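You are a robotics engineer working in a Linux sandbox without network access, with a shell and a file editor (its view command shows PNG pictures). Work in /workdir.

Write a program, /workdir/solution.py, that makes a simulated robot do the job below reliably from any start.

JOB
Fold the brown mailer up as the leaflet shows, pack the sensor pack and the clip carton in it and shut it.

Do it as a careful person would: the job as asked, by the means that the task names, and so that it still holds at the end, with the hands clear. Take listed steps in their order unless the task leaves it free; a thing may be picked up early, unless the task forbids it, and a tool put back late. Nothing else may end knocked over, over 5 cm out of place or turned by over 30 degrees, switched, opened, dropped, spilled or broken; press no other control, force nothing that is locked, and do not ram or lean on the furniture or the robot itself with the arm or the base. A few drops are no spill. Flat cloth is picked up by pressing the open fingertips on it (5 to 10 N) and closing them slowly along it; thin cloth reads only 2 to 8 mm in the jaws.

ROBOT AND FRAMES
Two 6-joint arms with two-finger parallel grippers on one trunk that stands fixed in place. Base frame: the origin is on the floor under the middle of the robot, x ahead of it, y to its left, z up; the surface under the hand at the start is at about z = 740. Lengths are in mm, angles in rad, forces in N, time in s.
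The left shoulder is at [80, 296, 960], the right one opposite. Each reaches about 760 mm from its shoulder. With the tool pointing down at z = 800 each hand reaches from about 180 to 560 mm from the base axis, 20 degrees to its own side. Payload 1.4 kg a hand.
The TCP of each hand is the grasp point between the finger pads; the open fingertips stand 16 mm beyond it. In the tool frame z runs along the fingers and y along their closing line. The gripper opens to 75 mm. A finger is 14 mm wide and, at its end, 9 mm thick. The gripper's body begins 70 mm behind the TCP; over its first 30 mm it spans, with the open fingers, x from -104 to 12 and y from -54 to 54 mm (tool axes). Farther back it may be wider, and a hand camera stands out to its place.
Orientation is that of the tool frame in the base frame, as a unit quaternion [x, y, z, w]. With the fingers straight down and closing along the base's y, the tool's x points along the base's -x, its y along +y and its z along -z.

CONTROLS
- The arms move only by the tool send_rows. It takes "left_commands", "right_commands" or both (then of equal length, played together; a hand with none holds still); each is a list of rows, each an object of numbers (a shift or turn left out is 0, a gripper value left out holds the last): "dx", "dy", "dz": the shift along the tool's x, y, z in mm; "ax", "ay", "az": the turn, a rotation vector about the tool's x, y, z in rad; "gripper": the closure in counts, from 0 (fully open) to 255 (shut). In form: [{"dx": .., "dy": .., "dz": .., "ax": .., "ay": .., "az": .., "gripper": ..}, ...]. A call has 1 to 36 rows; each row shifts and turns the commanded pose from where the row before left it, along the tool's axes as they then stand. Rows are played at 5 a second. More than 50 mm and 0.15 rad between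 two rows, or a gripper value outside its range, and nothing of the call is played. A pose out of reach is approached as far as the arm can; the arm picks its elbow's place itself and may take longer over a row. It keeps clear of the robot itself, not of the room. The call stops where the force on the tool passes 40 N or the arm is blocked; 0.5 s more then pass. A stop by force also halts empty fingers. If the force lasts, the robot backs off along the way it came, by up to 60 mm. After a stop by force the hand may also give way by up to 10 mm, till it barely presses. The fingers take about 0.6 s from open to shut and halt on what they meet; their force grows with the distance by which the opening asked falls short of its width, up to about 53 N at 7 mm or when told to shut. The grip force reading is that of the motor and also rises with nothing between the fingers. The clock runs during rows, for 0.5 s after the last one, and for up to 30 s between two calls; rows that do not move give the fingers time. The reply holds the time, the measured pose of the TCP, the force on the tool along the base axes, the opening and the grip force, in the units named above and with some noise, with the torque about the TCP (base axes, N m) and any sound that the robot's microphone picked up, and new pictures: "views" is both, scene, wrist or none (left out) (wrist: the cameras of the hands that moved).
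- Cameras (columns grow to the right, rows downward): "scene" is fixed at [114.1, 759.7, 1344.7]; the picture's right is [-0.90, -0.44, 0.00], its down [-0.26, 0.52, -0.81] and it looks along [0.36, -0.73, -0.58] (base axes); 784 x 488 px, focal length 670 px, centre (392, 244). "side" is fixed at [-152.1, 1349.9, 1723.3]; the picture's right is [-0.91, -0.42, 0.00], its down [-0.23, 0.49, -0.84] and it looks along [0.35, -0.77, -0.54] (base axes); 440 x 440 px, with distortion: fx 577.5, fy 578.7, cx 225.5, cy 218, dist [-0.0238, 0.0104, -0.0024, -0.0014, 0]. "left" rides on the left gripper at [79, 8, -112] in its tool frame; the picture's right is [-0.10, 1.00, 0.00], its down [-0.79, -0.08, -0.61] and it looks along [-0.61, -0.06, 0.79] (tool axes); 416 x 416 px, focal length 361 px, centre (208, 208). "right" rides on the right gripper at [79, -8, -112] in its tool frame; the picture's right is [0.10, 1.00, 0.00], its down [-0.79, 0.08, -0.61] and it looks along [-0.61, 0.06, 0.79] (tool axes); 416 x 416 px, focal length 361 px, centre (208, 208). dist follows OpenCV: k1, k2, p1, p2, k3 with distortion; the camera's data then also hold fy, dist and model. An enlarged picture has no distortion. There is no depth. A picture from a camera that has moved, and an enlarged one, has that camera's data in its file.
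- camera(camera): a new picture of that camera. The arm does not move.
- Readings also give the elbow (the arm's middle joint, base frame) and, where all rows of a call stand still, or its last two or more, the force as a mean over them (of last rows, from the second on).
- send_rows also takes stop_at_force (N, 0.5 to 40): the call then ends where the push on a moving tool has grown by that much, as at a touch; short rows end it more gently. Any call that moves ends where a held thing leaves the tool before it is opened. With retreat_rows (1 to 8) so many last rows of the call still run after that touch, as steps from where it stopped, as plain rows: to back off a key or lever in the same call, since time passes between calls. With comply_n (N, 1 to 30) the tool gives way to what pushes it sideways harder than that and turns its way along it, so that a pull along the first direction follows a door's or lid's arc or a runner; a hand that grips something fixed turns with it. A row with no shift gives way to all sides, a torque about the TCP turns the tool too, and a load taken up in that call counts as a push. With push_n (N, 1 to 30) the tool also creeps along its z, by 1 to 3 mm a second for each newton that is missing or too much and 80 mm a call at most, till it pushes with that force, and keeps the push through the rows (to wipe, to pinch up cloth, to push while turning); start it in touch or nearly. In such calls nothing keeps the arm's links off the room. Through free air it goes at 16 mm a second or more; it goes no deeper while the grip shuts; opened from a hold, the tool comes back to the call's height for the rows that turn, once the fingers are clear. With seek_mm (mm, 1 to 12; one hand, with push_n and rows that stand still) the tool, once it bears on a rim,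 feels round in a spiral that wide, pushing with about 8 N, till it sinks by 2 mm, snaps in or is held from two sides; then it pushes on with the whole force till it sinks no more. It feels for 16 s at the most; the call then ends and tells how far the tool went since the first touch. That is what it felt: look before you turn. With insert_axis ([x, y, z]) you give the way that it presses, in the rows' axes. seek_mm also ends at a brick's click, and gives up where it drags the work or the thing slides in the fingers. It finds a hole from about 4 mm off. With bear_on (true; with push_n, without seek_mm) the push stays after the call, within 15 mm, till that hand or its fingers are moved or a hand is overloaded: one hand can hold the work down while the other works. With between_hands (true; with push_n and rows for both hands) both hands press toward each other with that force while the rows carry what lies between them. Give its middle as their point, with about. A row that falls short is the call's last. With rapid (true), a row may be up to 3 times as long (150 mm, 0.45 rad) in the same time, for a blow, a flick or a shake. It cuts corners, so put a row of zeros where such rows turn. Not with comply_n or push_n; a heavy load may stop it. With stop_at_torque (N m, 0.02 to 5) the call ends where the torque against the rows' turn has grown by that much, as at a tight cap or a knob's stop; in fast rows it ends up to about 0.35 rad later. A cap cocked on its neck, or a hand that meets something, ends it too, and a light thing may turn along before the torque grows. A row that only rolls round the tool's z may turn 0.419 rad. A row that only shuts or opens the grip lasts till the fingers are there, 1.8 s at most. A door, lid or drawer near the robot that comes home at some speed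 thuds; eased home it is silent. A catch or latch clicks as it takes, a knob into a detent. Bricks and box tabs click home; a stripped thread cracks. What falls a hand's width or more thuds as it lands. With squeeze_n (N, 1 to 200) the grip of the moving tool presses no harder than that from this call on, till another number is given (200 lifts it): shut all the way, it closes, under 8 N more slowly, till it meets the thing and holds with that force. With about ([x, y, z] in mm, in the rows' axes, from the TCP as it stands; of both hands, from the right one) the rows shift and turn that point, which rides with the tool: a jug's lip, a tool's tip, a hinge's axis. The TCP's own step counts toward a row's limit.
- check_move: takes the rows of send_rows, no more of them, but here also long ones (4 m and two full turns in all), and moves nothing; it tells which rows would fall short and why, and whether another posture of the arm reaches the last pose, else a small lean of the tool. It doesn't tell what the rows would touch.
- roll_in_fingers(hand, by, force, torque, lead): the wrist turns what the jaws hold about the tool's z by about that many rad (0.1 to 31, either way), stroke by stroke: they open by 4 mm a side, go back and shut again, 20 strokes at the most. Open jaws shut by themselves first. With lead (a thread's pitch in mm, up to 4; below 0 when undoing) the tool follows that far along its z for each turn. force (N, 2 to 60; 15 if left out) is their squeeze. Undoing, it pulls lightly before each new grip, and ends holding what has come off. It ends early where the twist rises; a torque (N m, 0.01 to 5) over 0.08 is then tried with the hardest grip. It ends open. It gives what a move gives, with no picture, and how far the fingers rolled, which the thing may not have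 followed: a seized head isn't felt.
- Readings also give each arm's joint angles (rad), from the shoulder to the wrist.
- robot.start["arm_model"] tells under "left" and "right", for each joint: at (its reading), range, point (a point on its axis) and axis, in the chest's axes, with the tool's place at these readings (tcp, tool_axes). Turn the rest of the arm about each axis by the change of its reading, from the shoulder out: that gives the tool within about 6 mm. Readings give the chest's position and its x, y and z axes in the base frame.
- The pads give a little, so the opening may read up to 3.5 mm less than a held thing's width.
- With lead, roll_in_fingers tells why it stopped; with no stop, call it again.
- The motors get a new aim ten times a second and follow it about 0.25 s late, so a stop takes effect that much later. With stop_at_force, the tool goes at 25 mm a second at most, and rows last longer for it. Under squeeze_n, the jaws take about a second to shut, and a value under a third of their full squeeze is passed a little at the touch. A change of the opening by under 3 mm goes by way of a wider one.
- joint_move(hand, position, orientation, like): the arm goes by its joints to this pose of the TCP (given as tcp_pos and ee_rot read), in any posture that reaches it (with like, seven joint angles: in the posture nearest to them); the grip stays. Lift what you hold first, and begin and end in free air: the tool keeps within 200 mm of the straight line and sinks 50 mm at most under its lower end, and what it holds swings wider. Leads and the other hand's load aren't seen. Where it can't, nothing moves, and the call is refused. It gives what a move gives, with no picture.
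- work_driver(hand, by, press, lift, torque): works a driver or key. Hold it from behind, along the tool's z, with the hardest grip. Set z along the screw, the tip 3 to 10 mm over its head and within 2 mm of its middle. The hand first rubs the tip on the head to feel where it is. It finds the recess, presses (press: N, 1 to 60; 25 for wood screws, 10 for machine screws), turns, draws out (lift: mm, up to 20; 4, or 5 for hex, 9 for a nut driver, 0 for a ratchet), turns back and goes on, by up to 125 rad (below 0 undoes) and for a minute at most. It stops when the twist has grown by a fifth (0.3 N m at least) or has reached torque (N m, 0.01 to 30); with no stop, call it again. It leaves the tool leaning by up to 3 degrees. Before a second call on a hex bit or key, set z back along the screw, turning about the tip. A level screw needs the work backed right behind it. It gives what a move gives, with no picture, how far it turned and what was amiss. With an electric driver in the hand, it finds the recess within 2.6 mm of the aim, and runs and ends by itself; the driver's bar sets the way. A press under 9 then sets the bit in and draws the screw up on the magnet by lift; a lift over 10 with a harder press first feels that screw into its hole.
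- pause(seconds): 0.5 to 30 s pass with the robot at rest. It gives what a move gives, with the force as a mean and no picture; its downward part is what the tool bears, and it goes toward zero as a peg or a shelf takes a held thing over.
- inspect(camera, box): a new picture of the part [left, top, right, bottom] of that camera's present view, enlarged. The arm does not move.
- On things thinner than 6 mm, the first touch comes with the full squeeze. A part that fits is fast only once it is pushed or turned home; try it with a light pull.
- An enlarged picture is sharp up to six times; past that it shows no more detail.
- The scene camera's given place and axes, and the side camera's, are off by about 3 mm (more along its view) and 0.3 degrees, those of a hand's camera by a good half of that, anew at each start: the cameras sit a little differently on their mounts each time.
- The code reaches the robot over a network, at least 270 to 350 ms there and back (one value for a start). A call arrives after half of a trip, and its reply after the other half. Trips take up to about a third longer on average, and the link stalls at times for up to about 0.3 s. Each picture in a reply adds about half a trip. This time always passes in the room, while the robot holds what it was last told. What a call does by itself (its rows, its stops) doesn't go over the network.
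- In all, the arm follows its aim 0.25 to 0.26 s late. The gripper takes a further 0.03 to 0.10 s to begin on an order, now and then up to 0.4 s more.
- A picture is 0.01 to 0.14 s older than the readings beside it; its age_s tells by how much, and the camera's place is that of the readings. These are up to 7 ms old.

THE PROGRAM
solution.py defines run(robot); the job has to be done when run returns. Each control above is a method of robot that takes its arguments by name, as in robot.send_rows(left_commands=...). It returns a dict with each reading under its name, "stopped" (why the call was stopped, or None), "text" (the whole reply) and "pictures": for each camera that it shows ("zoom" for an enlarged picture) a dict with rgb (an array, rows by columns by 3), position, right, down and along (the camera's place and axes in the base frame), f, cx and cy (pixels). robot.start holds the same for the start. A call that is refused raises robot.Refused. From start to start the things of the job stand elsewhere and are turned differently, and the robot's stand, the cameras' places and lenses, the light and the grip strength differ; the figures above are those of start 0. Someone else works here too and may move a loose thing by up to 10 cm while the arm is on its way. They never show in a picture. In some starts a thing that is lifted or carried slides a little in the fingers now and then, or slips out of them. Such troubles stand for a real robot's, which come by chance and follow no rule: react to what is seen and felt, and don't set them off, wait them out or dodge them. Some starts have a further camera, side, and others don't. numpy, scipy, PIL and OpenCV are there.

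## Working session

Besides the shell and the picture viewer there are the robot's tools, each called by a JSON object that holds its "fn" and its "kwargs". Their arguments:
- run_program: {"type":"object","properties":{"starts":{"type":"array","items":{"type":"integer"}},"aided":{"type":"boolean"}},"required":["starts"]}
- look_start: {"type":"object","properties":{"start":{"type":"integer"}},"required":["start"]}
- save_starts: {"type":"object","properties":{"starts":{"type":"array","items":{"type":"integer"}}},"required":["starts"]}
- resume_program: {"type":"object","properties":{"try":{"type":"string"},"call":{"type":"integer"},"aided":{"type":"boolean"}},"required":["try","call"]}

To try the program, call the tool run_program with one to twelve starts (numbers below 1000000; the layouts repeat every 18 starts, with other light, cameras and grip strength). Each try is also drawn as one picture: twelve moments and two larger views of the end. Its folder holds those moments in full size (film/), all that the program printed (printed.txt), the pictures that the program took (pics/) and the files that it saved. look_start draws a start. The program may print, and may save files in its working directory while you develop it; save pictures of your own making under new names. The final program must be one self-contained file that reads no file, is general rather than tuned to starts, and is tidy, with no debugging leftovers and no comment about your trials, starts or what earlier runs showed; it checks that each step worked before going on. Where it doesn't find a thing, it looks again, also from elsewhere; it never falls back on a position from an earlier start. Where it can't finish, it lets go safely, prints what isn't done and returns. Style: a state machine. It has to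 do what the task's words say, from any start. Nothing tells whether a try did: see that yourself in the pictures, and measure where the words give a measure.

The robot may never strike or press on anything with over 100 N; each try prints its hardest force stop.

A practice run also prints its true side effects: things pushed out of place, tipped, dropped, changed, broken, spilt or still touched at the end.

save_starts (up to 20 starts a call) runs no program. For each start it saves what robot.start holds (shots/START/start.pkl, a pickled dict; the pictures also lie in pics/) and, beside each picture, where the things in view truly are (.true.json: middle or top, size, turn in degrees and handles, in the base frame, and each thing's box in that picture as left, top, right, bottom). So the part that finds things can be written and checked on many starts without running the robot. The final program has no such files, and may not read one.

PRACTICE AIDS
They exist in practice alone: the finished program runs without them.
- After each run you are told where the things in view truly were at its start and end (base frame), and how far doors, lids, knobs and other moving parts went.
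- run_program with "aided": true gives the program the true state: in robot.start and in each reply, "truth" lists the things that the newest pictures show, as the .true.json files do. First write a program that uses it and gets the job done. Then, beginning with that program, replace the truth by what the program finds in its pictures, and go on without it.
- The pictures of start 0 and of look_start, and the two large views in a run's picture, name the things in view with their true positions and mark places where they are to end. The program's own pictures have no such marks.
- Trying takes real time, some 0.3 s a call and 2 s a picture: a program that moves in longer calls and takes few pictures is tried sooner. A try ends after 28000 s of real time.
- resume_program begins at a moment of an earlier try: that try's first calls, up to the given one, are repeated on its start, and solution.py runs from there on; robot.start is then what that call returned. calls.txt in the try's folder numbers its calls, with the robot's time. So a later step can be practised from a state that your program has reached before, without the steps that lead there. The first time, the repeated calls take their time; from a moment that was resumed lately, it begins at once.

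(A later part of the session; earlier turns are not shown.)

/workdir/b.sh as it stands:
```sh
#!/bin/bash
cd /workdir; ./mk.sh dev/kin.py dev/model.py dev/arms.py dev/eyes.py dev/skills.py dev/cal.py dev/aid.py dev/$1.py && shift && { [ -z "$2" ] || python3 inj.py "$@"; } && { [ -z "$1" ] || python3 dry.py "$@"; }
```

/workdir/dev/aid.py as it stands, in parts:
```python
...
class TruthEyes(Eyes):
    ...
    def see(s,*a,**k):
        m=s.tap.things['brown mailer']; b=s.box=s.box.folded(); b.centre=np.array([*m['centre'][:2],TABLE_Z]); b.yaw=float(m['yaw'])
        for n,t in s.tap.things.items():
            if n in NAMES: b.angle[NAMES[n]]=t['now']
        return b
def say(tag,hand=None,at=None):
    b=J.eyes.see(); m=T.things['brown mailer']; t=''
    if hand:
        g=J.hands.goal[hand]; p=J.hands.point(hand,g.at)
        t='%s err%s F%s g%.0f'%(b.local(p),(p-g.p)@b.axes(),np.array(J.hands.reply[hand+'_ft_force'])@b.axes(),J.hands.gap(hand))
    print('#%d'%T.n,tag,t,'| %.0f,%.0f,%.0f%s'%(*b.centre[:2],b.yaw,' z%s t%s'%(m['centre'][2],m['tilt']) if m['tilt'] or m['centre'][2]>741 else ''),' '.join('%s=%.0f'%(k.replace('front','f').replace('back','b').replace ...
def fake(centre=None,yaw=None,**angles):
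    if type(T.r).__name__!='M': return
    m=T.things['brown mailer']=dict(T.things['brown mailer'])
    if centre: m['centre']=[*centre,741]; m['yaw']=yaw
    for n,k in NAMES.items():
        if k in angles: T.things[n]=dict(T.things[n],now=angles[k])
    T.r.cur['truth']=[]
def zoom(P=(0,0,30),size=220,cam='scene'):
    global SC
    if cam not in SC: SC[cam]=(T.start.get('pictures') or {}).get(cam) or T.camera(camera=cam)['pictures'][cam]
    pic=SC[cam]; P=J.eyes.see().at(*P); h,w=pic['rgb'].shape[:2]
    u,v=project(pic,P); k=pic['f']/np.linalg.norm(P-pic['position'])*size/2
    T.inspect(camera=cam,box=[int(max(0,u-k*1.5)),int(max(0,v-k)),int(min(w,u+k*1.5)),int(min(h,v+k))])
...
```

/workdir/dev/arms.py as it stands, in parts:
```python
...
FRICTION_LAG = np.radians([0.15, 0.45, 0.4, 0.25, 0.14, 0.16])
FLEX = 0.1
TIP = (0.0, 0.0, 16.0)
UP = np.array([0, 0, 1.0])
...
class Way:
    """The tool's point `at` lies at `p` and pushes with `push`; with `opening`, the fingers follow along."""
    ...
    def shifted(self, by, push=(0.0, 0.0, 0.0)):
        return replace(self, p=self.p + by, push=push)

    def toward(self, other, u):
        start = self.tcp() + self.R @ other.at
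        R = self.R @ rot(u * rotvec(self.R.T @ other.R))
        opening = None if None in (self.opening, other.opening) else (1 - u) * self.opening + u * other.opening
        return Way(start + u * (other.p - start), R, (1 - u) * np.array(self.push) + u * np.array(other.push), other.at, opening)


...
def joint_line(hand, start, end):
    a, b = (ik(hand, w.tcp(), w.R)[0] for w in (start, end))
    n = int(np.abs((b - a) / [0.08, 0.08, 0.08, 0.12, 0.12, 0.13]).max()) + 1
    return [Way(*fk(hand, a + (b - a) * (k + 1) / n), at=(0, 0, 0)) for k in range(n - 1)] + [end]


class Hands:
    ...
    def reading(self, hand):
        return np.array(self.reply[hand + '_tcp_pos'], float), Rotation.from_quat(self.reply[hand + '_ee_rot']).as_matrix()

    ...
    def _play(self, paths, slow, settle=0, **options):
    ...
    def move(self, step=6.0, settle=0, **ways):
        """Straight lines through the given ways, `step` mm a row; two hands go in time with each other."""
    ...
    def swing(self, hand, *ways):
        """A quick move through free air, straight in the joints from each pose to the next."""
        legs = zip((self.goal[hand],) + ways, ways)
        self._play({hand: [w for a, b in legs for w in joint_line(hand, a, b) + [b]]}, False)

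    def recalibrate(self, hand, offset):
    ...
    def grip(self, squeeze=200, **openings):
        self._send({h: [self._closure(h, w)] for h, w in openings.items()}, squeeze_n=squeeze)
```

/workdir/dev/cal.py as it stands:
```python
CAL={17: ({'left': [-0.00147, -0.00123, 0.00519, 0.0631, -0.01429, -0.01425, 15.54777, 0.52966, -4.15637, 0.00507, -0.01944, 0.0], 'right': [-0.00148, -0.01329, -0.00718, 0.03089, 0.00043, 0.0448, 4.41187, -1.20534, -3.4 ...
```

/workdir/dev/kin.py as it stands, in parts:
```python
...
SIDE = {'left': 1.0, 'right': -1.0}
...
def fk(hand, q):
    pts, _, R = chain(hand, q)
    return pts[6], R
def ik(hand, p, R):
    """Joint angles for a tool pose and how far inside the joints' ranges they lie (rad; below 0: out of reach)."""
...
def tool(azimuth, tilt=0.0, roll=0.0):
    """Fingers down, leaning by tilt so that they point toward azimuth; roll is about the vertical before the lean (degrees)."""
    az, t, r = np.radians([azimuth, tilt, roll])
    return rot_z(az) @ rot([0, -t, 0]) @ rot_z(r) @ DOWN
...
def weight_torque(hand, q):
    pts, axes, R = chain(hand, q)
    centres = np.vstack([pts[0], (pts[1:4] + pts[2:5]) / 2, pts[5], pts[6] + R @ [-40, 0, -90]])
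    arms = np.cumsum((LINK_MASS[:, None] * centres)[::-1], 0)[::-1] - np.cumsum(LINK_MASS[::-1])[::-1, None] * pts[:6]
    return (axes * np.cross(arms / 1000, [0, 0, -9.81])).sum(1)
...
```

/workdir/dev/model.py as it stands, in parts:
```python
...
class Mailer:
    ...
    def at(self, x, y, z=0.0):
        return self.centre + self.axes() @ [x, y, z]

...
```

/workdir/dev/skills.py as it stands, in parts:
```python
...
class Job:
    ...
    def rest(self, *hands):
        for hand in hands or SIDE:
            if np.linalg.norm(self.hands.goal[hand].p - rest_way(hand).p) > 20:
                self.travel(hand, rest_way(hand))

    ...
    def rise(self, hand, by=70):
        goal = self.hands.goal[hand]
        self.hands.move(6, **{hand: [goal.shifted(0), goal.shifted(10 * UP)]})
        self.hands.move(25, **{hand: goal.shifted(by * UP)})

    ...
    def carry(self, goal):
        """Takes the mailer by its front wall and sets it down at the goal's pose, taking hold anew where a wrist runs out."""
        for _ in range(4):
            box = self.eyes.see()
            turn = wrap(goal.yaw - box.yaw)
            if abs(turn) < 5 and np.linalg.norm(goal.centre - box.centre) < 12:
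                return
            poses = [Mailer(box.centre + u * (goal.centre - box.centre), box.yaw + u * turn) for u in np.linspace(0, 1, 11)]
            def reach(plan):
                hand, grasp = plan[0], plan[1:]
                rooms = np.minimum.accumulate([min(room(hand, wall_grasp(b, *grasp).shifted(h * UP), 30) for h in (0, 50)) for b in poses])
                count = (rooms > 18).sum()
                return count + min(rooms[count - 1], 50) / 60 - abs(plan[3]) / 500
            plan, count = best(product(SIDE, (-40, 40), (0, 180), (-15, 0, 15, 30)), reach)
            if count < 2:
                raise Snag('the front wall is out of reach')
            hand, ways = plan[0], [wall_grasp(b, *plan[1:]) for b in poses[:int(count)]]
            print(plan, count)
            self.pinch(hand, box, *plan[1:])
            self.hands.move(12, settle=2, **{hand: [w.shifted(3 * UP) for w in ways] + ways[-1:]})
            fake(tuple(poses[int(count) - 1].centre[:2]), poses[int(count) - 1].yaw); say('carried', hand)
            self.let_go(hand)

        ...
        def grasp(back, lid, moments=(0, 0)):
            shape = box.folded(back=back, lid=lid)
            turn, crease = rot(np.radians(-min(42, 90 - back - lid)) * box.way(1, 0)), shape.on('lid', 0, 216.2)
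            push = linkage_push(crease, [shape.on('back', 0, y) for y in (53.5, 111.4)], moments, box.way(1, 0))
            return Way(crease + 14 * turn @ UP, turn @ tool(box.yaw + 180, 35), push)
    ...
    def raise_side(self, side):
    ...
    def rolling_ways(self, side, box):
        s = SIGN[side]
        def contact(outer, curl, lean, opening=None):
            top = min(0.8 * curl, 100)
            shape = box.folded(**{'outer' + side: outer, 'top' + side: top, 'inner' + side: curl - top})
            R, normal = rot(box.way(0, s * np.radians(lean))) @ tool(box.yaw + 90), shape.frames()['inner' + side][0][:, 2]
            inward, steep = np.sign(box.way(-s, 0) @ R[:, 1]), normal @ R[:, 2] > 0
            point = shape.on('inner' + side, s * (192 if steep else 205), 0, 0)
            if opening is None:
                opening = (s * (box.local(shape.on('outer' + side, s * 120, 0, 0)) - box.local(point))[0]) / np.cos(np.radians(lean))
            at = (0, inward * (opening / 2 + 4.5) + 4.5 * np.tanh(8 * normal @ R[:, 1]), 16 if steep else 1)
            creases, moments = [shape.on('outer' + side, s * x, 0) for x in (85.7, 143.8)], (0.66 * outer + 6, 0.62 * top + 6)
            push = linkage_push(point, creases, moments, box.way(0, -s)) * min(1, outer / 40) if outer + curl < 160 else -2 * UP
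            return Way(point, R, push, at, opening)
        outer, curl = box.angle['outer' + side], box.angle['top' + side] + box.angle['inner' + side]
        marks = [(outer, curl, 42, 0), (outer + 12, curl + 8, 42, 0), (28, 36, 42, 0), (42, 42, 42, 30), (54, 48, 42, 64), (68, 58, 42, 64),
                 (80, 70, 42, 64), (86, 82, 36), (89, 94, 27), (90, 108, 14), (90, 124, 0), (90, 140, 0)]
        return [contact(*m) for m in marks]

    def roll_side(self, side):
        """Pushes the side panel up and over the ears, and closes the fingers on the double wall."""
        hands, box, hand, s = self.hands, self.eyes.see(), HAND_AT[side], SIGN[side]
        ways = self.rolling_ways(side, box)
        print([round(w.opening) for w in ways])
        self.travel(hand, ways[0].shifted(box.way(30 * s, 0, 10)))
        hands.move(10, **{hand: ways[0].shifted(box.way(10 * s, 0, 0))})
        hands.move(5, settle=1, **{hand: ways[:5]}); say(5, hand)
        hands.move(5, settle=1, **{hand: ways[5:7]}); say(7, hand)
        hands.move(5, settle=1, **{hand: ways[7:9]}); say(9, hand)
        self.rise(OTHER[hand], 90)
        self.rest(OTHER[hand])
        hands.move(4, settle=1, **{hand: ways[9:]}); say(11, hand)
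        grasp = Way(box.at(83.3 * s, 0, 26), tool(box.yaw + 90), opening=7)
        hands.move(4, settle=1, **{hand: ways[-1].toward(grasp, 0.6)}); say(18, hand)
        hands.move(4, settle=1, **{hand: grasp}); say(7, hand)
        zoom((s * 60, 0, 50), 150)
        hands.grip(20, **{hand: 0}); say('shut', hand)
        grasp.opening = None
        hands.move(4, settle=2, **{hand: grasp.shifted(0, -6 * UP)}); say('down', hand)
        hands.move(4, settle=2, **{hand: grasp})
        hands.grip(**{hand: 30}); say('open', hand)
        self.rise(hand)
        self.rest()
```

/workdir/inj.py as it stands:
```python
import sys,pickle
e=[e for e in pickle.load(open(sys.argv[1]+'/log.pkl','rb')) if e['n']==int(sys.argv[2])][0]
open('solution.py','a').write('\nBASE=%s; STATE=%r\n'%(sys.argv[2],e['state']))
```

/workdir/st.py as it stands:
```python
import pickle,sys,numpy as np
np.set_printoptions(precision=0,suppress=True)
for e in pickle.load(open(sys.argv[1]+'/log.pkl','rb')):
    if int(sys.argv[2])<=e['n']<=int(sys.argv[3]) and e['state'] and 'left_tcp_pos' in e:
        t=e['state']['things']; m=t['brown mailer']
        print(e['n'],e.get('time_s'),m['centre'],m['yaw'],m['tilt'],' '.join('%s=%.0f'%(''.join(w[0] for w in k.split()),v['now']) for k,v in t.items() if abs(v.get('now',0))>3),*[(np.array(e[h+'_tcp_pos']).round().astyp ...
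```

```bash
cd /workdir && head -5 runs/045_start17/printed.txt; python3 st.py runs/045_start17 209 216; ls runs/045_start17/film runs/045_start17/pics
```

```text
#209 start  | 417,-1,-94 f=86 b=83 lid=-46 feR=87 beR=86 oR=51 tR=50 iR=60 feL=84 beL=82
#213 5 [68.7 -2.  62.7] err[-9.3 -2.   4.7] F[-1.3 -2.2  6.6] g0 | 417,-1,-94 f=86 b=80 lid=-45 feR=87 beR=106 oR=59 tR=48 iR=65 feL=84 beL=82
#214 10 [62.3 -1.9 60.8] err[-15.7  -1.9   2.8] F[-2.3 -0.7 10.4] g0 | 417,-1,-94 f=86 b=82 lid=-45 feR=87 beR=121 oR=65 tR=47 iR=67 feL=84 beL=82
#216 off  | 417,-1,-94 f=86 b=81 lid=-45 feR=87 beR=87 oR=51 tR=48 iR=62 feL=84 beL=82
27.732309737298657 [30.  0.  2.] [ 0.3  0.  -1. ] [-1.   0.1  0. ]
210 578.8 [417.0, -1.0, 741.0] -94.0 0 rfe=87 l=-46 fw=86 rbe=86 lfe=84 row=51 bw=83 rwt=50 riw=60 lbe=82 ([303, 349, 944], 0) ([306, -340, 947], 0)
211 581.7 [417.0, -1.0, 741.0] -94.0 0 rfe=87 l=-45 fw=86 rbe=86 lfe=84 row=51 bw=79 rwt=50 riw=60 lbe=82 ([303, 349, 944], 0) ([410, -74, 857], 0)
212 583.1 [417.0, -1.0, 741.0] -94.0 0 rfe=87 l=-45 fw=86 rbe=86 lfe=84 row=51 bw=79 rwt=50 riw=60 lbe=82 ([303, 349, 944], 0) ([412, -72, 837], 0)
213 585.6 [417.0, -1.0, 741.0] -94.0 0 rfe=87 l=-45 fw=86 rbe=106 lfe=84 row=59 bw=80 rwt=48 riw=65 lbe=82 ([303, 349, 944], 0) ([411, -67, 818], 0)
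214 587.3 [417.0, -1.0, 741.0] -94.0 0 rfe=87 l=-45 fw=86 rbe=121 lfe=84 row=65 bw=82 rwt=47 riw=67 lbe=82 ([303, 349, 944], 0) ([411, -62, 815], 0)
215 589.5 [417.0, -1.0, 741.0] -94.0 0 rfe=87 l=-45 fw=86 rbe=88 lfe=84 row=54 bw=81 rwt=48 riw=65 lbe=82 ([303, 349, 944], 0) ([410, -68, 825], 0)
216 590.7 [417.0, -1.0, 741.0] -94.0 0 rfe=87 l=-45 fw=86 rbe=87 lfe=84 row=51 bw=81 rwt=48 riw=62 lbe=82 ([303, 349, 944], 0) ([410, -71, 859], 0)
runs/045_start17/film:
00_501s.png
01_529s.png
02_529s.png
03_559s.png
04_559s.png
05_590s.png
06_590s.png
07_623s.png
08_623s.png
09_653s.png
10_653s.png
11_666s.png

runs/045_start17/pics:
295_scene.json
295_scene.png
296_zoom.json
296_zoom.png
```

```bash
cd /workdir && cat > je.py <<'E'
import sys,pickle
from off import *
np.set_printoptions(precision=2,suppress=True,linewidth=200)
h=sys.argv[4]
for e in pickle.load(open(sys.argv[1]+'/log.pkl','rb')):
    if int(sys.argv[2])<=e['n']<=int(sys.argv[3]) and e['state'] and 'left_tcp_pos' in e:
        v=[np.array(x) for x in e['state']['hands'][h]]
        qc=ik(h,v[0],v[1])[0]; q=ik(h,np.array(e[h+'_tcp_pos']),Rotation.from_quat(e[h+'_ee_rot']).as_matrix())[0]
        print(e['n'],'cmd-read',np.degrees(qc-q),'lag',np.degrees(v[2]),'push',v[5],'F',e[h+'_ft_force'],'W',weight_torque(h,q)[1:])
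E
python3 je.py runs/045_start17 220 238 left; python3 je.py runs/044_start17 182 200 right
```

```text
220 cmd-read [ 1.13 -0.12 -0.54  0.74  0.22  0.84] lag [-0.15 -0.45  0.4   0.25 -0.14 -0.16] push [0. 0. 0.] F [0.1, 0.4, -0.2] W [ 5.33  5.11  0.07 -0.01  0.  ]
221 cmd-read [ 0.82  0.14 -0.32  0.41  0.53  0.22] lag [ 0.15  0.45 -0.4  -0.25  0.14  0.16] push [0. 0. 0.] F [-1.0, 0.4, 0.1] W [10.1   4.62  0.05 -0.08  0.  ]
222 cmd-read [0.83 0.21 0.1  0.29 0.56 0.25] lag [ 0.15  0.45  0.4  -0.25  0.14  0.16] push [0. 0. 0.] F [0.9, 0.2, 0.1] W [10.27  4.41  0.06 -0.08  0.  ]
223 cmd-read [ 0.89  0.97  0.32 -0.43  0.16  0.61] lag [0.15 0.2  0.33 0.07 0.13 0.16] push [ 0.  0. -3.] F [-2.4, 0.3, 5.0] W [10.33  4.19  0.03 -0.09  0.  ]
224 cmd-read [ 2.15  1.3  -0.84 -1.77 -4.95  1.79] lag [ 0.15  0.45 -0.4   0.25 -0.01  0.16] push [-0.38 -5.49 -3.06] F [-1.6, 6.0, 4.6] W [10.4   4.23  0.04 -0.07  0.  ]
225 cmd-read [ 1.22 -0.55 -1.15  0.15 -1.91  1.15] lag [ 0.15 -0.45 -0.4   0.25 -0.02  0.16] push [-0.21 -2.98 -0.3 ] F [1.4, 1.6, -0.7] W [10.37  4.28  0.05 -0.07  0.  ]
226 cmd-read [ 1.29  0.11 -0.8  -0.85 -2.47  1.29] lag [ 0.15 -0.45 -0.4   0.25 -0.14  0.16] push [-0.14 -2.07 -2.3 ] F [-3.9, 3.4, -0.1] W [10.39  4.62  0.02 -0.08  0.  ]
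227 cmd-read [ 0.93 -0.29 -0.62  0.79  0.2   0.68] lag [-0.15 -0.45  0.4  -0.25  0.14 -0.16] push [0. 0. 0.] F [1.6, -1.1, 0.0] W [10.05  4.57  0.05 -0.09  0.  ]
228 cmd-read [ 0.69 -0.1   0.35 -0.57 -0.36  0.64] lag [-0.15  0.45 -0.4  -0.25 -0.14 -0.16] push [0. 0. 0.] F [-1.1, -0.5, 0.8] W [10.59  3.8  -0.18  0.42 -0.02]
229 cmd-read [ 2.74  0.35  1.28 -2.25 -0.39  0.96] lag [ 0.15  0.45  0.4  -0.25 -0.14  0.16] push [0. 0. 0.] F [1.8, 8.9, 5.7] W [10.55  3.73 -0.14  0.43 -0.02]
230 cmd-read [ 1.19 -0.11 -0.02 -0.44  0.06  0.74] lag [ 0.15 -0.26  0.4  -0.25 -0.13  0.16] push [-0.04 -0.54 -0.37] F [1.0, 0.9, 0.6] W [ 9.98  4.36  0.1   0.44 -0.02]
231 cmd-read [ 1.08  0.2   0.18 -0.55  0.72  1.  ] lag [ 0.15  0.45  0.4  -0.25  0.14  0.16] push [-0.03 -0.45 -0.7 ] F [-1.3, -0.7, 1.7] W [10.15  4.45  0.29  0.43 -0.02]
232 cmd-read [ 1.01  0.95 -0.67  0.48  2.16  0.63] lag [ 0.15  0.45 -0.4   0.25  0.14  0.16] push [-0. -0. -2.] F [-1.4, 0.4, 2.6] W [10.47  4.68  0.31  0.29 -0.01]
233 cmd-read [ 1.    0.94 -0.66  0.49  2.16  0.62] lag [ 0.15  0.45 -0.4   0.25  0.14  0.16] push [-0. -0. -2.] F [-0.6, 0.2, 1.8] W [10.47  4.68  0.31  0.29 -0.01]
234 cmd-read [ 1.    0.93 -0.67  0.5   2.16  0.62] lag [ 0.15  0.45 -0.4   0.25  0.14  0.16] push [-0. -0. -2.] F [-1.3, 1.4, 2.2] W [10.47  4.68  0.31  0.29 -0.01]
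235 cmd-read [ 0.98  1.   -0.78  0.67  2.11  0.57] lag [ 0.15  0.45 -0.4   0.25  0.14  0.16] push [-0. -0. -2.] F [-1.2, 1.1, 0.7] W [10.47  4.68  0.31  0.29 -0.01]
236 cmd-read [ 0.56  3.42  0.73 -1.83  2.83  0.13] lag [-0.15  0.45  0.4  -0.25  0.14 -0.16] push [-0. -0. -2.] F [1.4, -1.1, 9.6] W [11.28  4.89  0.12  0.04 -0.  ]
237 cmd-read [ 0.61  2.84  0.34 -1.78  3.09  0.39] lag [-0.15 -0.45  0.4  -0.25  0.14 -0.16] push [ 0.   0.  -0.8] F [1.4, 1.6, 10.1] W [11.13  4.9   0.14  0.04 -0.  ]
238 cmd-read [ 0.56  2.63 -0.   -1.39  2.74  0.24] lag [-0.15 -0.45  0.4  -0.25  0.14 -0.16] push [0. 0. 0.] F [-1.1, 0.1, 5.7] W [11.06  4.88  0.14  0.04 -0.  ]
182 cmd-read [-0.09 -0.39  0.67 -0.4  -0.2   0.01] lag [-0.15 -0.45  0.4   0.25  0.14 -0.16] push [0. 0. 0.] F [0.9, 0.3, 0.6] W [ 5.61  5.04 -0.   -0.    0.  ]
183 cmd-read [ 0.05  0.75 -0.8  -0.09  0.33  0.31] lag [ 0.15  0.45 -0.4  -0.25  0.14  0.16] push [0. 0. 0.] F [1.0, -0.6, -1.3] W [ 9.96  4.5  -0.05 -0.08  0.  ]
184 cmd-read [-0.    0.31 -0.05  0.05  0.22  0.28] lag [ 0.15  0.45  0.4  -0.25  0.14  0.16] push [0. 0. 0.] F [-2.5, -1.2, 1.4] W [10.17  4.29 -0.04 -0.08  0.  ]
185 cmd-read [ 0.13  1.    0.82 -1.5   0.11  0.48] lag [0.15 0.19 0.34 0.07 0.14 0.16] push [ 0.  0. -3.] F [-2.0, 0.7, 4.7] W [10.27  4.09 -0.06 -0.08  0.  ]
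186 cmd-read [ 1.66  0.56  0.04 -3.78 -4.73  1.77] lag [ 0.15  0.45 -0.4   0.25  0.    0.16] push [ 0.1   5.5  -3.01] F [-1.5, -4.6, 3.2] W [10.4   4.14 -0.06 -0.06  0.  ]
187 cmd-read [ 0.9  -0.79 -0.01 -2.05 -2.47  1.03] lag [ 0.15 -0.45 -0.4   0.25 -0.    0.16] push [ 0.05  2.99 -0.28] F [-1.2, -2.8, 0.6] W [10.36  4.22 -0.07 -0.07  0.  ]
188 cmd-read [ 0.67  0.29 -0.29 -2.09 -2.27  0.99] lag [ 0.15 -0.29 -0.4   0.25 -0.14  0.16] push [ 0.04  2.1  -2.28] F [-0.9, -1.8, 0.4] W [10.41  4.56 -0.08 -0.07  0.  ]
189 cmd-read [-0.02 -0.29  0.21 -0.36  0.02 -0.  ] lag [-0.15 -0.45  0.4  -0.25  0.14 -0.16] push [0. 0. 0.] F [1.9, -0.3, 0.4] W [ 9.98  4.49 -0.05 -0.08  0.  ]
190 cmd-read [ 0.07  0.3   0.7  -1.47 -0.4   0.35] lag [-0.15  0.45  0.4  -0.25 -0.14 -0.16] push [0. 0. 0.] F [-1.7, 0.0, 0.8] W [10.17  3.71 -0.15  0.44 -0.02]
191 cmd-read [ 0.77  0.28  1.22 -1.93 -0.52  0.65] lag [ 0.15  0.45  0.4  -0.25 -0.14  0.16] push [0. 0. 0.] F [0.5, -3.1, 3.6] W [10.17  3.61 -0.1   0.44 -0.02]
192 cmd-read [ 0.42 -0.1   1.18 -2.1  -0.06  0.62] lag [ 0.15  0.14  0.4  -0.25  0.14  0.16] push [ 0.01  0.54 -0.37] F [0.7, -1.7, 1.3] W [ 9.8   4.31  0.12  0.44 -0.02]
193 cmd-read [ 0.34  0.45  0.31 -1.87  0.68  0.67] lag [ 0.15  0.45 -0.4  -0.25  0.14  0.16] push [ 0.01  0.45 -0.7 ] F [-1.4, -1.9, 1.1] W [10.07  4.47  0.32  0.43 -0.02]
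194 cmd-read [ 0.32  0.55  0.66 -1.1   0.5   0.6 ] lag [ 0.15  0.45 -0.4   0.25  0.14  0.16] push [-0. -0. -2.] F [-0.6, -0.5, 1.2] W [10.56  4.67  0.28  0.28 -0.01]
195 cmd-read [ 0.3   0.55  0.63 -1.06  0.5   0.58] lag [ 0.15  0.45 -0.4   0.25  0.14  0.16] push [-0. -0. -2.] F [-0.8, -0.2, 1.1] W [10.56  4.67  0.28  0.28 -0.01]
196 cmd-read [ 0.29  0.54  0.64 -1.06  0.5   0.57] lag [ 0.15  0.45 -0.4   0.25  0.14  0.16] push [-0. -0. -2.] F [-0.2, -0.3, 1.3] W [10.56  4.67  0.28  0.28 -0.01]
197 cmd-read [ 0.27  0.5   0.69 -1.09  0.51  0.67] lag [ 0.15  0.45 -0.4   0.25  0.14  0.16] push [-0. -0. -2.] F [-0.4, -0.9, 1.6] W [10.56  4.67  0.28  0.28 -0.01]
198 cmd-read [-0.01  0.91  0.18 -0.28  0.32  0.27] lag [-0.15  0.45  0.4  -0.25  0.14 -0.16] push [-0. -0. -2.] F [0.8, -0.2, 1.2] W [11.55  4.72  0.01  0.01 -0.  ]
199 cmd-read [-0.01 -0.34  0.33 -0.13  0.44  0.26] lag [-0.15 -0.45  0.4  -0.25  0.14 -0.16] push [ 0.   0.  -0.8] F [4.6, 2.6, -1.0] W [11.45  4.72  0.02  0.02 -0.  ]
200 cmd-read [-0.01 -0.63  0.58 -0.53  0.09  0.27] lag [-0.15 -0.45  0.4  -0.25  0.14 -0.16] push [0. 0. 0.] F [2.0, 0.8, -1.7] W [11.38  4.7   0.01  0.02 -0.  ]
```

```bash
cd /workdir && cat > je2.py <<'E'
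import sys,pickle,glob
from off import *
np.set_printoptions(precision=2,suppress=True,linewidth=200)
for d in sorted(glob.glob('runs/0[2-9]*')):
    try: L=pickle.load(open(d+'/log.pkl','rb'))
    except Exception: continue
    out=[]
    for h in SIDE:
        D=[]
        for e in L:
            if e.get('state') and 'left_tcp_pos' in e and 'hands' in e['state']:
                v=[np.array(x) for x in e['state']['hands'][h]]
                if np.abs(v[5]).max()>0 or v[0][2]<850: continue
                qc=ik(h,v[0],v[1])[0]; q=ik(h,np.array(e[h+'_tcp_pos']),Rotation.from_quat(e[h+'_ee_rot']).as_matrix())[0]
                D.append(np.degrees(qc-q))
        if D: out.append('%s %d %s'%(h[0],len(D),np.median(np.unique(np.round(D,1),axis=0),0)))
    print(d,L[0].get('n'),*out)
E
python3 je2.py
```

```text
runs/020_start5 None
runs/021_start17 None
runs/022_start17 None
runs/022_start4 None
runs/022_start5 None
runs/023_start17 None
runs/023_start5 None
runs/024_start17 None
runs/024_start5 None
runs/025_start17 None
runs/026_start17 None
runs/027_start17 29
runs/028_start17 39 l 11 [ 1.1  0.1  0.  -0.1  0.3  1. ] r 8 [-0.05 -0.35  0.25 -0.5  -0.1   0.1 ]
runs/029_start17 39 l 2 [ 0.1   0.15  0.   -0.05 -0.05  0.05] r 6 [-0.05 -0.15  0.05 -0.5  -0.05  0.1 ]
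runs/030_start17 39 l 5 [ 0.2   0.35 -0.2   0.   -0.1   0.1 ] r 6 [ 0.  -0.2  0.2 -0.2 -0.3  0.1]
runs/031_start17 39 l 4 [ 0.1   0.2  -0.05 -0.2   0.05  0.25] r 12 [ 0.   -0.45 -0.2   0.2   0.    0.  ]
runs/032_start17 55 r 13 [ 0.2 -0.6 -0.3  0.3 -0.1  0.3]
runs/033_start17 39 l 20 [-0.1  0.5 -0.3  2.9  0.9 -0.8] r 38 [ 0.  -0.3  0.2 -0.4 -0.2  0.2]
runs/034_start17 39 l 35 [ 0.7 -0.1 -0.2 -0.1  0.3  0.5] r 47 [ 0.1 -0.2  0.3 -0.6 -0.1  0.3]
runs/035_start17 110 r 3 [ 0.2   0.2   0.05 -0.6  -0.3   0.6 ]
runs/036_start17 39 l 37 [ 0.5  0.   0.1 -0.1  0.2  0.3] r 86 [-0.1 -0.3  0.3 -0.5 -0.2  0.2]
runs/037_start17 39 l 30 [ 0.5  0.1 -0.1  0.   0.3  0.5] r 64 [ 0.  -0.1  0.2 -0.5 -0.1  0.1]
runs/038_start17 120 l 9 [ 0.7 -0.2  0.3  0.1  0.   0.4] r 7 [ 0.2 -0.2  0.4 -0.7  0.   0.1]
runs/039_start17 72 l 11 [ 0.6  -0.1   0.05  0.    0.4   0.55] r 43 [-0.1 -0.1  0.2 -0.4 -0.1 -0.1]
runs/040_start17 128 l 12 [ 0.9  -0.35  0.75 -0.3   0.6   1.1 ] r 11 [ 0.  -0.7  0.2  0.  -0.1  0.4]
runs/041_start17 170 l 12 [ 0.4  -0.1  -0.3   0.25  0.5   0.8 ] r 11 [ 0.15 -0.6   0.55 -0.35 -0.3   0.35]
runs/042_start17 179 l 16 [ 1.  -0.5  0.9 -0.4  0.2  1. ] r 5 [-0.1 -0.4  0.7 -0.4 -0.2  0. ]
runs/043_start17 179 l 18 [ 0.5  0.  -0.3  0.3 -0.2  0.4] r 5 [-0.1 -0.4  0.7 -0.4 -0.2  0. ]
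runs/044_start17 179 l 12 [ 1.   -0.05 -0.7   0.8   0.05  0.8 ] r 5 [ 0.  -0.6  0.7 -0.4 -0.2  0. ]
runs/045_start17 209 l 13 [ 1.1 -0.1 -0.6  0.7  0.2  0.8] r 16 [-0.2  -1.25  0.75 -0.3  -0.3  -0.1 ]
```

```bash
cd /workdir && python3 - <<'E'
s=open('dev/arms.py').read()
s=s.replace("""        self._play({hand: [w for a, b in legs for w in joint_line(hand, a, b) + [b]]}, False)
""","""        self._play({hand: [w for a, b in legs for w in joint_line(hand, a, b) + [b]]}, False, 1)
        aim, reached = ik(hand, *self.command[hand])[0], ik(hand, *self.reading(hand))[0]
        self.command[hand] = fk(hand, aim + DRIFT_GAIN * np.clip(reached - aim, -0.03, 0.03))
""")
s=s.replace("FLEX = 0.1\n","DRIFT_GAIN = np.array([0.5, 0.25, 0.25, 0.35, 0.5, 0.5])\nFLEX = 0.1\n")
open('dev/arms.py','w').write(s)
s=open('dev/skills.py').read()
s=s.replace("(42, 42, 42, 30), (54, 48, 42, 64), (68, 58, 42, 64),\n                 (80, 70, 42, 64), (86, 82, 36), (89, 94, 27), (90, 108, 14), (90, 124, 0), (90, 140, 0)]",
"(44, 42, 42, 30), (60, 46, 42, 64), (78, 52, 42, 64),\n                 (92, 62, 42, 64), (95, 76, 36), (95, 92, 27), (93, 108, 14), (91, 124, 0), (90, 140, 0)]")
s=s.replace("(192 if steep else 205)","(188 if steep else 205)")
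s=s.replace("""        zoom((s * 60, 0, 50), 150)
        hands.grip(20, **{hand: 0}); say('shut', hand)
        grasp.opening = None
        hands.move(4, settle=2, **{hand: grasp.shifted(0, -6 * UP)}); say('down', hand)
        hands.move(4, settle=2, **{hand: grasp})
        hands.grip(**{hand: 30}); say('open', hand)
        self.rise(hand)
        self.rest()""","""        hands.grip(**{hand: 24}); say('open', hand)
        self.rise(hand, 52)
        hands.grip(**{hand: 0})
        top = Way(box.at(80 * s, 0, 61), tool(box.yaw + 90))
        hands.move(8, **{hand: top.shifted(10 * UP)})
        hands.move(4, settle=1, **{hand: [top, top.shifted(-2 * UP, -8 * UP)]}); say('top', hand)
        self.rise(hand)
        self.rest()""")
open('dev/skills.py','w').write(s)
E
cat > dev/x10.py <<'E'
START=17
def exp():
    say('start')
    for s in 'RL':
        J.raise_side(s); fake(**{'top'+s:12,'inner'+s:12})
        J.roll_side(s); fake(**{'top'+s:90,'inner'+s:90,'outer'+s:90}); say('end')
E
./b.sh x10 runs/041_start17 179
```

```text
37.708920803913294 [-30.   0.   2.] [ 0.3  0.  -1. ] [-1.  0.  0.]
[0, 0, 0, 30, 64, 64, 64, 57, 53, 46, 39, 32]
36.3011968543482 [30. -0.  2.] [ 0.3  0.  -1. ] [-1.  0.  0.]
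[0, 0, 0, 30, 64, 64, 64, 57, 53, 46, 39, 32]
```

{"fn": "resume_program", "kwargs": {"try": "runs/041_start17", "call": 179, "aided": true}}

```text
start 17: the program ran to its end; ended at 564 s after 21 calls; force stops 0; side effects: sb box right side is still touched; sb box right inner is still touched; picture: runs/046_start17/film.png
truly, at the start (base frame, mm): brown mailer middle [387.0, 68.0, 741.0], turned -149.0 degrees; sensor pack middle [382.0, 270.0, 748.0], turned -12.0 degrees; brown mailer inside top [389.0, 65.0, 742.0], turned -149.0 degrees; clip carton middle [284.0, -147.0, 748.0], turned -23.0 degrees; brown mailer front wall middle [344.0, 138.0, 741.0], turned to 0.0 degrees (shut 90.0, open 0.0); brown mailer right inner wall middle [236.0, -24.0, 741.0], turned to 0.0 degrees (shut 90.0, open 0.0); brown mailer right wall top middle [262.0, -8.0, 741.0], turned to 0.0 degrees (shut 90.0, open 0.0); brown mailer right front ear middle [254.0, 82.0, 741.0], turned to -0.0 degrees (shut 90.0, open 0.0); brown mailer right back ear middle [338.0, -56.0, 741.0], turned to 0.0 degrees (shut 90.0, open 0.0); brown mailer right outer wall middle [289.0, 8.0, 741.0], turned to -0.0 degrees (shut 90.0, open 0.0); brown mailer left front ear middle [436.0, 193.0, 741.0], turned to -0.0 degrees (shut 90.0, open 0.0); brown mailer right lid wing middle [389.0, -125.0, 741.0], turned to 0.0 degrees (shut 90.0, open 0.0); brown mailer back wall middle [430.0, -2.0, 741.0], turned to -0.0 degrees (shut 90.0, open 0.0); brown mailer left outer wall middle [485.0, 128.0, 741.0], turned to -0.0 degrees (shut 90.0, open 0.0); brown mailer lid middle [472.0, -72.0, 741.0], turned to -0.0 degrees (shut 90.0, open 0.0); brown mailer left wall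 top middle [512.0, 144.0, 741.0], turned to 0.0 degrees (shut 90.0, open 0.0)
truly, at the end (base frame, mm): brown mailer middle [428.0, 1.0, 741.0], turned -90.0 degrees; sensor pack middle [310.0, 270.0, 748.0], turned -12.0 degrees; brown mailer inside top [432.0, 1.0, 742.0], turned -90.0 degrees; clip carton middle [237.0, -150.0, 748.0], turned -6.0 degrees; brown mailer right inner wall middle [428.0, -77.0, 772.0], turned to 97.4 degrees (shut 90.0, open 0.0); brown mailer right outer wall middle [428.0, -85.0, 770.0], turned to 89.4 degrees (shut 90.0, open 0.0); brown mailer right wall top middle [428.0, -83.0, 800.0], turned to 75.3 degrees (shut 90.0, open 0.0); brown mailer right front ear middle [396.0, -83.0, 770.0], turned to 89.4 degrees (shut 90.0, open 0.0); brown mailer right back ear middle [461.0, -83.0, 771.0], turned to 89.4 degrees (shut 90.0, open 0.0); brown mailer front wall middle [373.0, 1.0, 770.0], turned to 85.7 degrees (shut 90.0, open 0.0); brown mailer back wall middle [485.0, 1.0, 770.0], turned to 83.7 degrees (shut 90.0, open 0.0); brown mailer right lid wing middle [531.0, -99.0, 831.0], turned to -0.1 degrees (shut 90.0, open 0.0); brown mailer lid middle [530.0, 0.0, 830.0], turned to -47.1 degrees (shut 90.0, open 0.0); brown mailer left front ear middle [396.0, 87.0, 770.0], turned to 84.0 degrees (shut 90.0, open 0.0); brown mailer left back ear middle [462.0, 87.0, 771.0], turned to 82.2 degrees (shut 90.0, open 0.0); brown mailer left outer wall middle [429.0, 116.0, 741.0], turned to 0.0 degrees (shut 90.0, open 0.0)
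truly, parts that move: brown mailer front wall turns from 90 (shut) to 0 (open) degrees: 0 at the start, 0 to 86.7 on the way, 85.7 at the end; brown mailer right inner wall turns from 90 (shut) to 0 (open) degrees: 0 at the start, 0 to 100.3 on the way, 97.4 at the end; brown mailer right wall top turns from 90 (shut) to 0 (open) degrees: 0 at the start, 0 to 93.1 on the way, 75.3 at the end; brown mailer right front ear turns from 90 (shut) to 0 (open) degrees: -0 at the start, -0 to 90.1 on the way, 89.4 at the end; brown mailer right back ear turns from 90 (shut) to 0 (open) degrees: 0 at the start, 0 to 90.1 on the way, 89.4 at the end; brown mailer right outer wall turns from 90 (shut) to 0 (open) degrees: -0 at the start, -0 to 90.4 on the way, 89.4 at the end; brown mailer left front ear turns from 90 (shut) to 0 (open) degrees: -0 at the start, -0 to 84.6 on the way, 84 at the end; brown mailer right lid wing turns from 90 (shut) to 0 (open) degrees: 0 at the start, -1.3 to 0.7 on the way, -0.1 at the end
#179 start  | 426,0,-91 f=87 b=83 lid=-48 feR=85 beR=85 feL=85 beL=83
37.767331708524544 [-30.   0.   2.] [ 0.3  0.  -1. ] [-1.  0.  0.]
#186 edge -0.3 [203.1  -0.9  -0.3] err[-1.9 -0.9 -0.2] F[ 6.3 -1.9  3.2] g0 | 426,0,-91 f=87 b=83 lid=-47 feR=85 beR=85 feL=85 beL=83
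#188 pried [177.1  -1.1  49.4] err[ 2.  -1.1 -0.2] F[ 3.9 -4.3  1.1] g0 | 426,0,-91 f=87 b=83 lid=-47 feR=85 beR=85 tR=39 iR=17 feL=85 beL=83
#189 off  | 426,0,-91 f=87 b=83 lid=-47 feR=85 beR=85 tR=15 iR=4 feL=85 beL=83
[0, 0, 0, 30, 64, 64, 64, 57, 53, 46, 39, 32]
#192 5 [104.4  -1.8  93.9] err[ 0.1 -1.8 -0.4] F[2.2 0.7 0.9] g64 | 426,0,-91 f=87 b=83 lid=-47 feR=85 beR=85 oR=52 tR=44 iR=16 feL=85 beL=83
#193 7 [46.8 -0.9 79.8] err[ 1.8 -0.9 -0.4] F[ 1.4 -1.   1.7] g64 | 426,0,-91 f=86 b=82 lid=-47 feR=90 beR=90 oR=90 tR=49 iR=14 feL=85 beL=83
#194 9 [43.5 -0.7 51.2] err[ 6.8 -0.7 -4.8] F[ 0.7 -1.1 -0.7] g56 | 426,0,-91 f=86 b=83 lid=-47 feR=90 beR=90 oR=90 tR=77 iR=27 feL=85 beL=83
#198 11 [56.6 -2.2 25. ] err[-0.1 -0.3 -3.8] F[-1.   0.   1.8] g32 | 426,2,-89 f=86 b=84 lid=-45 feR=90 beR=90 oR=90 tR=93 iR=50 feL=84 beL=82
#199 18 [80.6 -4.4 23.5] err[-0.7 -0.1 -3.7] F[-0.8  1.2  0. ] g17 | 429,3,-90 f=86 b=84 lid=-48 feR=89 beR=89 oR=89 tR=88 iR=76 feL=84 beL=82
  >> stopped in row 4 (right hand): the held thing left the tool; the commanded pose is now the measured one
#200 SNAG the arm was stopped: stopped in row 4 (right hand): the held thing left the tool; the commanded pose is now the measured one  | 428,1,-90 f=86 b=84 lid=-47 feR=89 beR=89 oR=89 tR=73 iR=100 feL=84 beL=82
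```

```bash
cd /workdir && python3 - <<'E'
s=open('dev/skills.py').read()
s=s.replace("""        grasp = Way(box.at(83.3 * s, 0, 26), tool(box.yaw + 90), opening=7)
        hands.move(4, settle=1, **{hand: ways[-1].toward(grasp, 0.6)}); say(18, hand)
        hands.move(4, settle=1, **{hand: grasp}); say(7, hand)
""","""        hands.move(4, settle=1, **{hand: Way(box.at(80 * s, 0, 24), tool(box.yaw + 90), opening=20)}); say(18, hand)
        hands.grip(15, **{hand: 0}); say('shut', hand)
""")
open('dev/skills.py','w').write(s)
E
./b.sh x10 runs/041_start17 179
```

```text
37.708920803913294 [-30.   0.   2.] [ 0.3  0.  -1. ] [-1.  0.  0.]
[0, 0, 0, 30, 64, 64, 64, 57, 53, 46, 39, 32]
36.3011968543482 [30. -0.  2.] [ 0.3  0.  -1. ] [-1.  0.  0.]
[0, 0, 0, 30, 64, 64, 64, 57, 53, 46, 39, 32]
```

{"fn": "resume_program", "kwargs": {"try": "runs/041_start17", "call": 179, "aided": true}}

```text
start 17: the program ran to its end; ended at 591 s after 33 calls; force stops 1, the hardest at 44 N; side effects: sb box right side is still touched; sb box right inner is still touched; picture: runs/047_start17/film.png
truly, at the start (base frame, mm): brown mailer middle [387.0, 68.0, 741.0], turned -149.0 degrees; sensor pack middle [382.0, 270.0, 748.0], turned -12.0 degrees; brown mailer inside top [389.0, 65.0, 742.0], turned -149.0 degrees; clip carton middle [284.0, -147.0, 748.0], turned -23.0 degrees; brown mailer front wall middle [344.0, 138.0, 741.0], turned to 0.0 degrees (shut 90.0, open 0.0); brown mailer right inner wall middle [236.0, -24.0, 741.0], turned to 0.0 degrees (shut 90.0, open 0.0); brown mailer right wall top middle [262.0, -8.0, 741.0], turned to 0.0 degrees (shut 90.0, open 0.0); brown mailer right front ear middle [254.0, 82.0, 741.0], turned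 to -0.0 degrees (shut 90.0, open 0.0); brown mailer right back ear middle [338.0, -56.0, 741.0], turned to 0.0 degrees (shut 90.0, open 0.0); brown mailer right outer wall middle [289.0, 8.0, 741.0], turned to -0.0 degrees (shut 90.0, open 0.0); brown mailer left front ear middle [436.0, 193.0, 741.0], turned to -0.0 degrees (shut 90.0, open 0.0); brown mailer right lid wing middle [389.0, -125.0, 741.0], turned to 0.0 degrees (shut 90.0, open 0.0); brown mailer back wall middle [430.0, -2.0, 741.0], turned to -0.0 degrees (shut 90.0, open 0.0); brown mailer left outer wall middle [485.0, 128.0, 741.0], turned to -0.0 degrees (shut 90.0, open 0.0); brown mailer lid middle [472.0, -72.0, 741.0], turned to -0.0 degrees (shut 90.0, open 0.0); brown mailer left wall top middle [512.0, 144.0, 741.0], turned to 0.0 degrees (shut 90.0, open 0.0)
truly, at the end (base frame, mm): brown mailer middle [355.0, -192.0, 760.0], turned -133.0 degrees; sensor pack middle [310.0, 270.0, 748.0], turned -12.0 degrees; brown mailer inside top [358.0, -195.0, 761.0], turned -133.0 degrees; clip carton middle [237.0, -150.0, 748.0], turned -6.0 degrees; brown mailer right inner wall middle [297.0, -255.0, 773.0], turned to 108.8 degrees (shut 90.0, open 0.0); brown mailer right outer wall middle [294.0, -258.0, 770.0], turned to 89.8 degrees (shut 90.0, open 0.0); brown mailer right front ear middle [272.0, -235.0, 771.0], turned to 89.5 degrees (shut 90.0, open 0.0); brown mailer right wall top middle [292.0, -262.0, 800.0], turned to 71.4 degrees (shut 90.0, open 0.0); brown mailer right back ear middle [320.0, -279.0, 771.0], turned to 89.5 degrees (shut 90.0, open 0.0); brown mailer front wall middle [310.0, -159.0, 789.0], turned to 85.7 degrees (shut 90.0, open 0.0); brown mailer back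 wall middle [393.0, -235.0, 787.0], turned to 83.7 degrees (shut 90.0, open 0.0); brown mailer right lid wing middle [351.0, -346.0, 828.0], turned to -0.0 degrees (shut 90.0, open 0.0); brown mailer lid middle [416.0, -274.0, 849.0], turned to -42.3 degrees (shut 90.0, open 0.0); brown mailer left front ear middle [385.0, -113.0, 807.0], turned to 83.8 degrees (shut 90.0, open 0.0); brown mailer left back ear middle [433.0, -157.0, 807.0], turned to 81.9 degrees (shut 90.0, open 0.0); brown mailer left outer wall middle [431.0, -109.0, 785.0], turned to 0.7 degrees (shut 90.0, open 0.0)
truly, parts that move: brown mailer front wall turns from 90 (shut) to 0 (open) degrees: 0 at the start, 0 to 86.7 on the way, 85.7 at the end; brown mailer right inner wall turns from 90 (shut) to 0 (open) degrees: 0 at the start, 0 to 109.1 on the way, 108.8 at the end; brown mailer right wall top turns from 90 (shut) to 0 (open) degrees: 0 at the start, 0 to 95.3 on the way, 71.4 at the end; brown mailer right front ear turns from 90 (shut) to 0 (open) degrees: -0 at the start, -0 to 90 on the way, 89.5 at the end; brown mailer right back ear turns from 90 (shut) to 0 (open) degrees: 0 at the start, 0 to 90.1 on the way, 89.5 at the end; brown mailer right outer wall turns from 90 (shut) to 0 (open) degrees: -0 at the start, -0 to 90.4 on the way, 89.8 at the end; brown mailer left front ear turns from 90 (shut) to 0 (open) degrees: -0 at the start, -0 to 84.6 on the way, 83.8 at the end; brown mailer right lid wing turns from 90 (shut) to 0 (open) degrees: 0 at the start, -0.7 to 0.6 on the way, -0 at the end
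#179 start  | 426,0,-91 f=87 b=83 lid=-48 feR=85 beR=85 feL=85 beL=83
37.767331708524544 [-30.   0.   2.] [ 0.3  0.  -1. ] [-1.  0.  0.]
#186 edge -0.5 [203.1  -0.6  -0.3] err[-1.9 -0.6 -0. ] F[ 5.3 -1.6  3.2] g0 | 426,0,-91 f=87 b=83 lid=-47 feR=85 beR=85 feL=85 beL=83
#188 pried [174.2  -0.9  52. ] err[-0.9 -0.9  2.7] F[-0.1  2.5  1. ] g0 | 426,0,-91 f=87 b=83 lid=-47 feR=85 beR=85 tR=43 iR=17 feL=85 beL=83
#189 off  | 426,0,-91 f=87 b=83 lid=-47 feR=85 beR=85 tR=18 iR=4 feL=85 beL=83
[0, 0, 0, 30, 64, 64, 64, 57, 53, 46, 39, 32]
#192 5 [105.4  -1.9  93.6] err[ 1.  -1.9 -0.7] F[0.7 0.8 0.1] g64 | 426,0,-91 f=87 b=83 lid=-47 feR=85 beR=85 oR=49 tR=47 iR=15 feL=85 beL=83
#193 7 [45.7 -0.4 81.2] err[ 0.8 -0.4  0.9] F[ 0.8 -1.4  0.5] g64 | 426,0,-91 f=86 b=82 lid=-47 feR=90 beR=90 oR=90 tR=50 iR=13 feL=85 beL=83
#194 9 [43.1 -0.4 51.3] err[ 6.4 -0.4 -4.8] F[ 1.3 -1.8  0.8] g56 | 426,0,-91 f=86 b=83 lid=-47 feR=90 beR=90 oR=90 tR=77 iR=26 feL=85 beL=83
#198 11 [56.5 -1.8 26.2] err[ 0.8  0.1 -2.6] F[-2.1  0.7  0.3] g32 | 425,1,-88 f=86 b=84 lid=-45 feR=90 beR=90 oR=90 tR=94 iR=48 feL=84 beL=82
#199 18 [78.1 -3.9 24.3] err[-1.8 -1.5  0.3] F[ 0.5 -1.8 -0.3] g20 | 427,0,-90 z742.0 t1 f=86 b=85 lid=-47 feR=90 beR=90 oR=90 tR=95 iR=63 feL=84 beL=82
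#200 shut [80.1 -4.1 24.4] err[0.1 0.3 0.4] F[ 0.3  0.9 -1.3] g14 | 429,0,-90 f=86 b=85 lid=-46 feR=90 beR=90 oR=90 tR=90 iR=76 feL=84 beL=82
#201 open [76.  -4.1 25. ] err[0.  0.3 1. ] F[ 0.3 -0.1 -0.3] g24 | 429,-4,-90 f=86 b=85 lid=-46 feR=89 beR=89 oR=89 tR=88 iR=65 feL=84 beL=82
#206 top [84.  12.5 55.1] err[ 3.2 -1.6 -3.9] F[ 1.7 -4.6  8.3] g5 | 412,1,-91 z769.0 t32 f=86 b=84 lid=-42 feR=90 beR=90 oR=90 tR=72 iR=108 feL=84 beL=82
#209 end  | 289,-258,-90 z902.0 t32 f=86 b=84 lid=-42 feR=90 beR=90 oR=90 tR=72 iR=109 feL=84 beL=82
32.307432809057296 [10. -0.  2.] [ 0.3  0.  -1. ] [-1. -0.  0.]
  >> stops so far: 1, the hardest at 44 N
  >> stopped in row 6 (right hand): the force on the tool passed its limit at 44 N (the readings are from after the stop); the commanded pose is now the measured one
#212 SNAG the arm was stopped: stopped in row 6 (right hand): the force on the tool passed its limit at 44 N (the readings are from after the stop); the commanded pose is now the measured one  | 355,-192,-133 z760.0 t12 f=86 b=84 lid=-42 feR=90 beR=90 oR=90 tR=71 iR=109 feL=84 beL=82
```

```bash
cd /workdir && python3 - <<'E'
s=open('dev/skills.py').read()
s=s.replace("hands.grip(15, **{hand: 0}); say('shut', hand)","hands.grip(40, **{hand: 0}); say('shut', hand)")
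s=s.replace("self.rise(hand, 52)","self.rise(hand, 70)")
s=s.replace("top = Way(box.at(80 * s, 0, 61), tool(box.yaw + 90))","box = self.eyes.see()\n        top = Way(box.at(80 * s, 0, 61), tool(box.yaw + 90))")
open('dev/skills.py','w').write(s)
E
./b.sh x10 runs/041_start17 179
```

```text
37.708920803913294 [-30.   0.   2.] [ 0.3  0.  -1. ] [-1.  0.  0.]
[0, 0, 0, 30, 64, 64, 64, 57, 53, 46, 39, 32]
36.3011968543482 [30. -0.  2.] [ 0.3  0.  -1. ] [-1.  0.  0.]
[0, 0, 0, 30, 64, 64, 64, 57, 53, 46, 39, 32]
```

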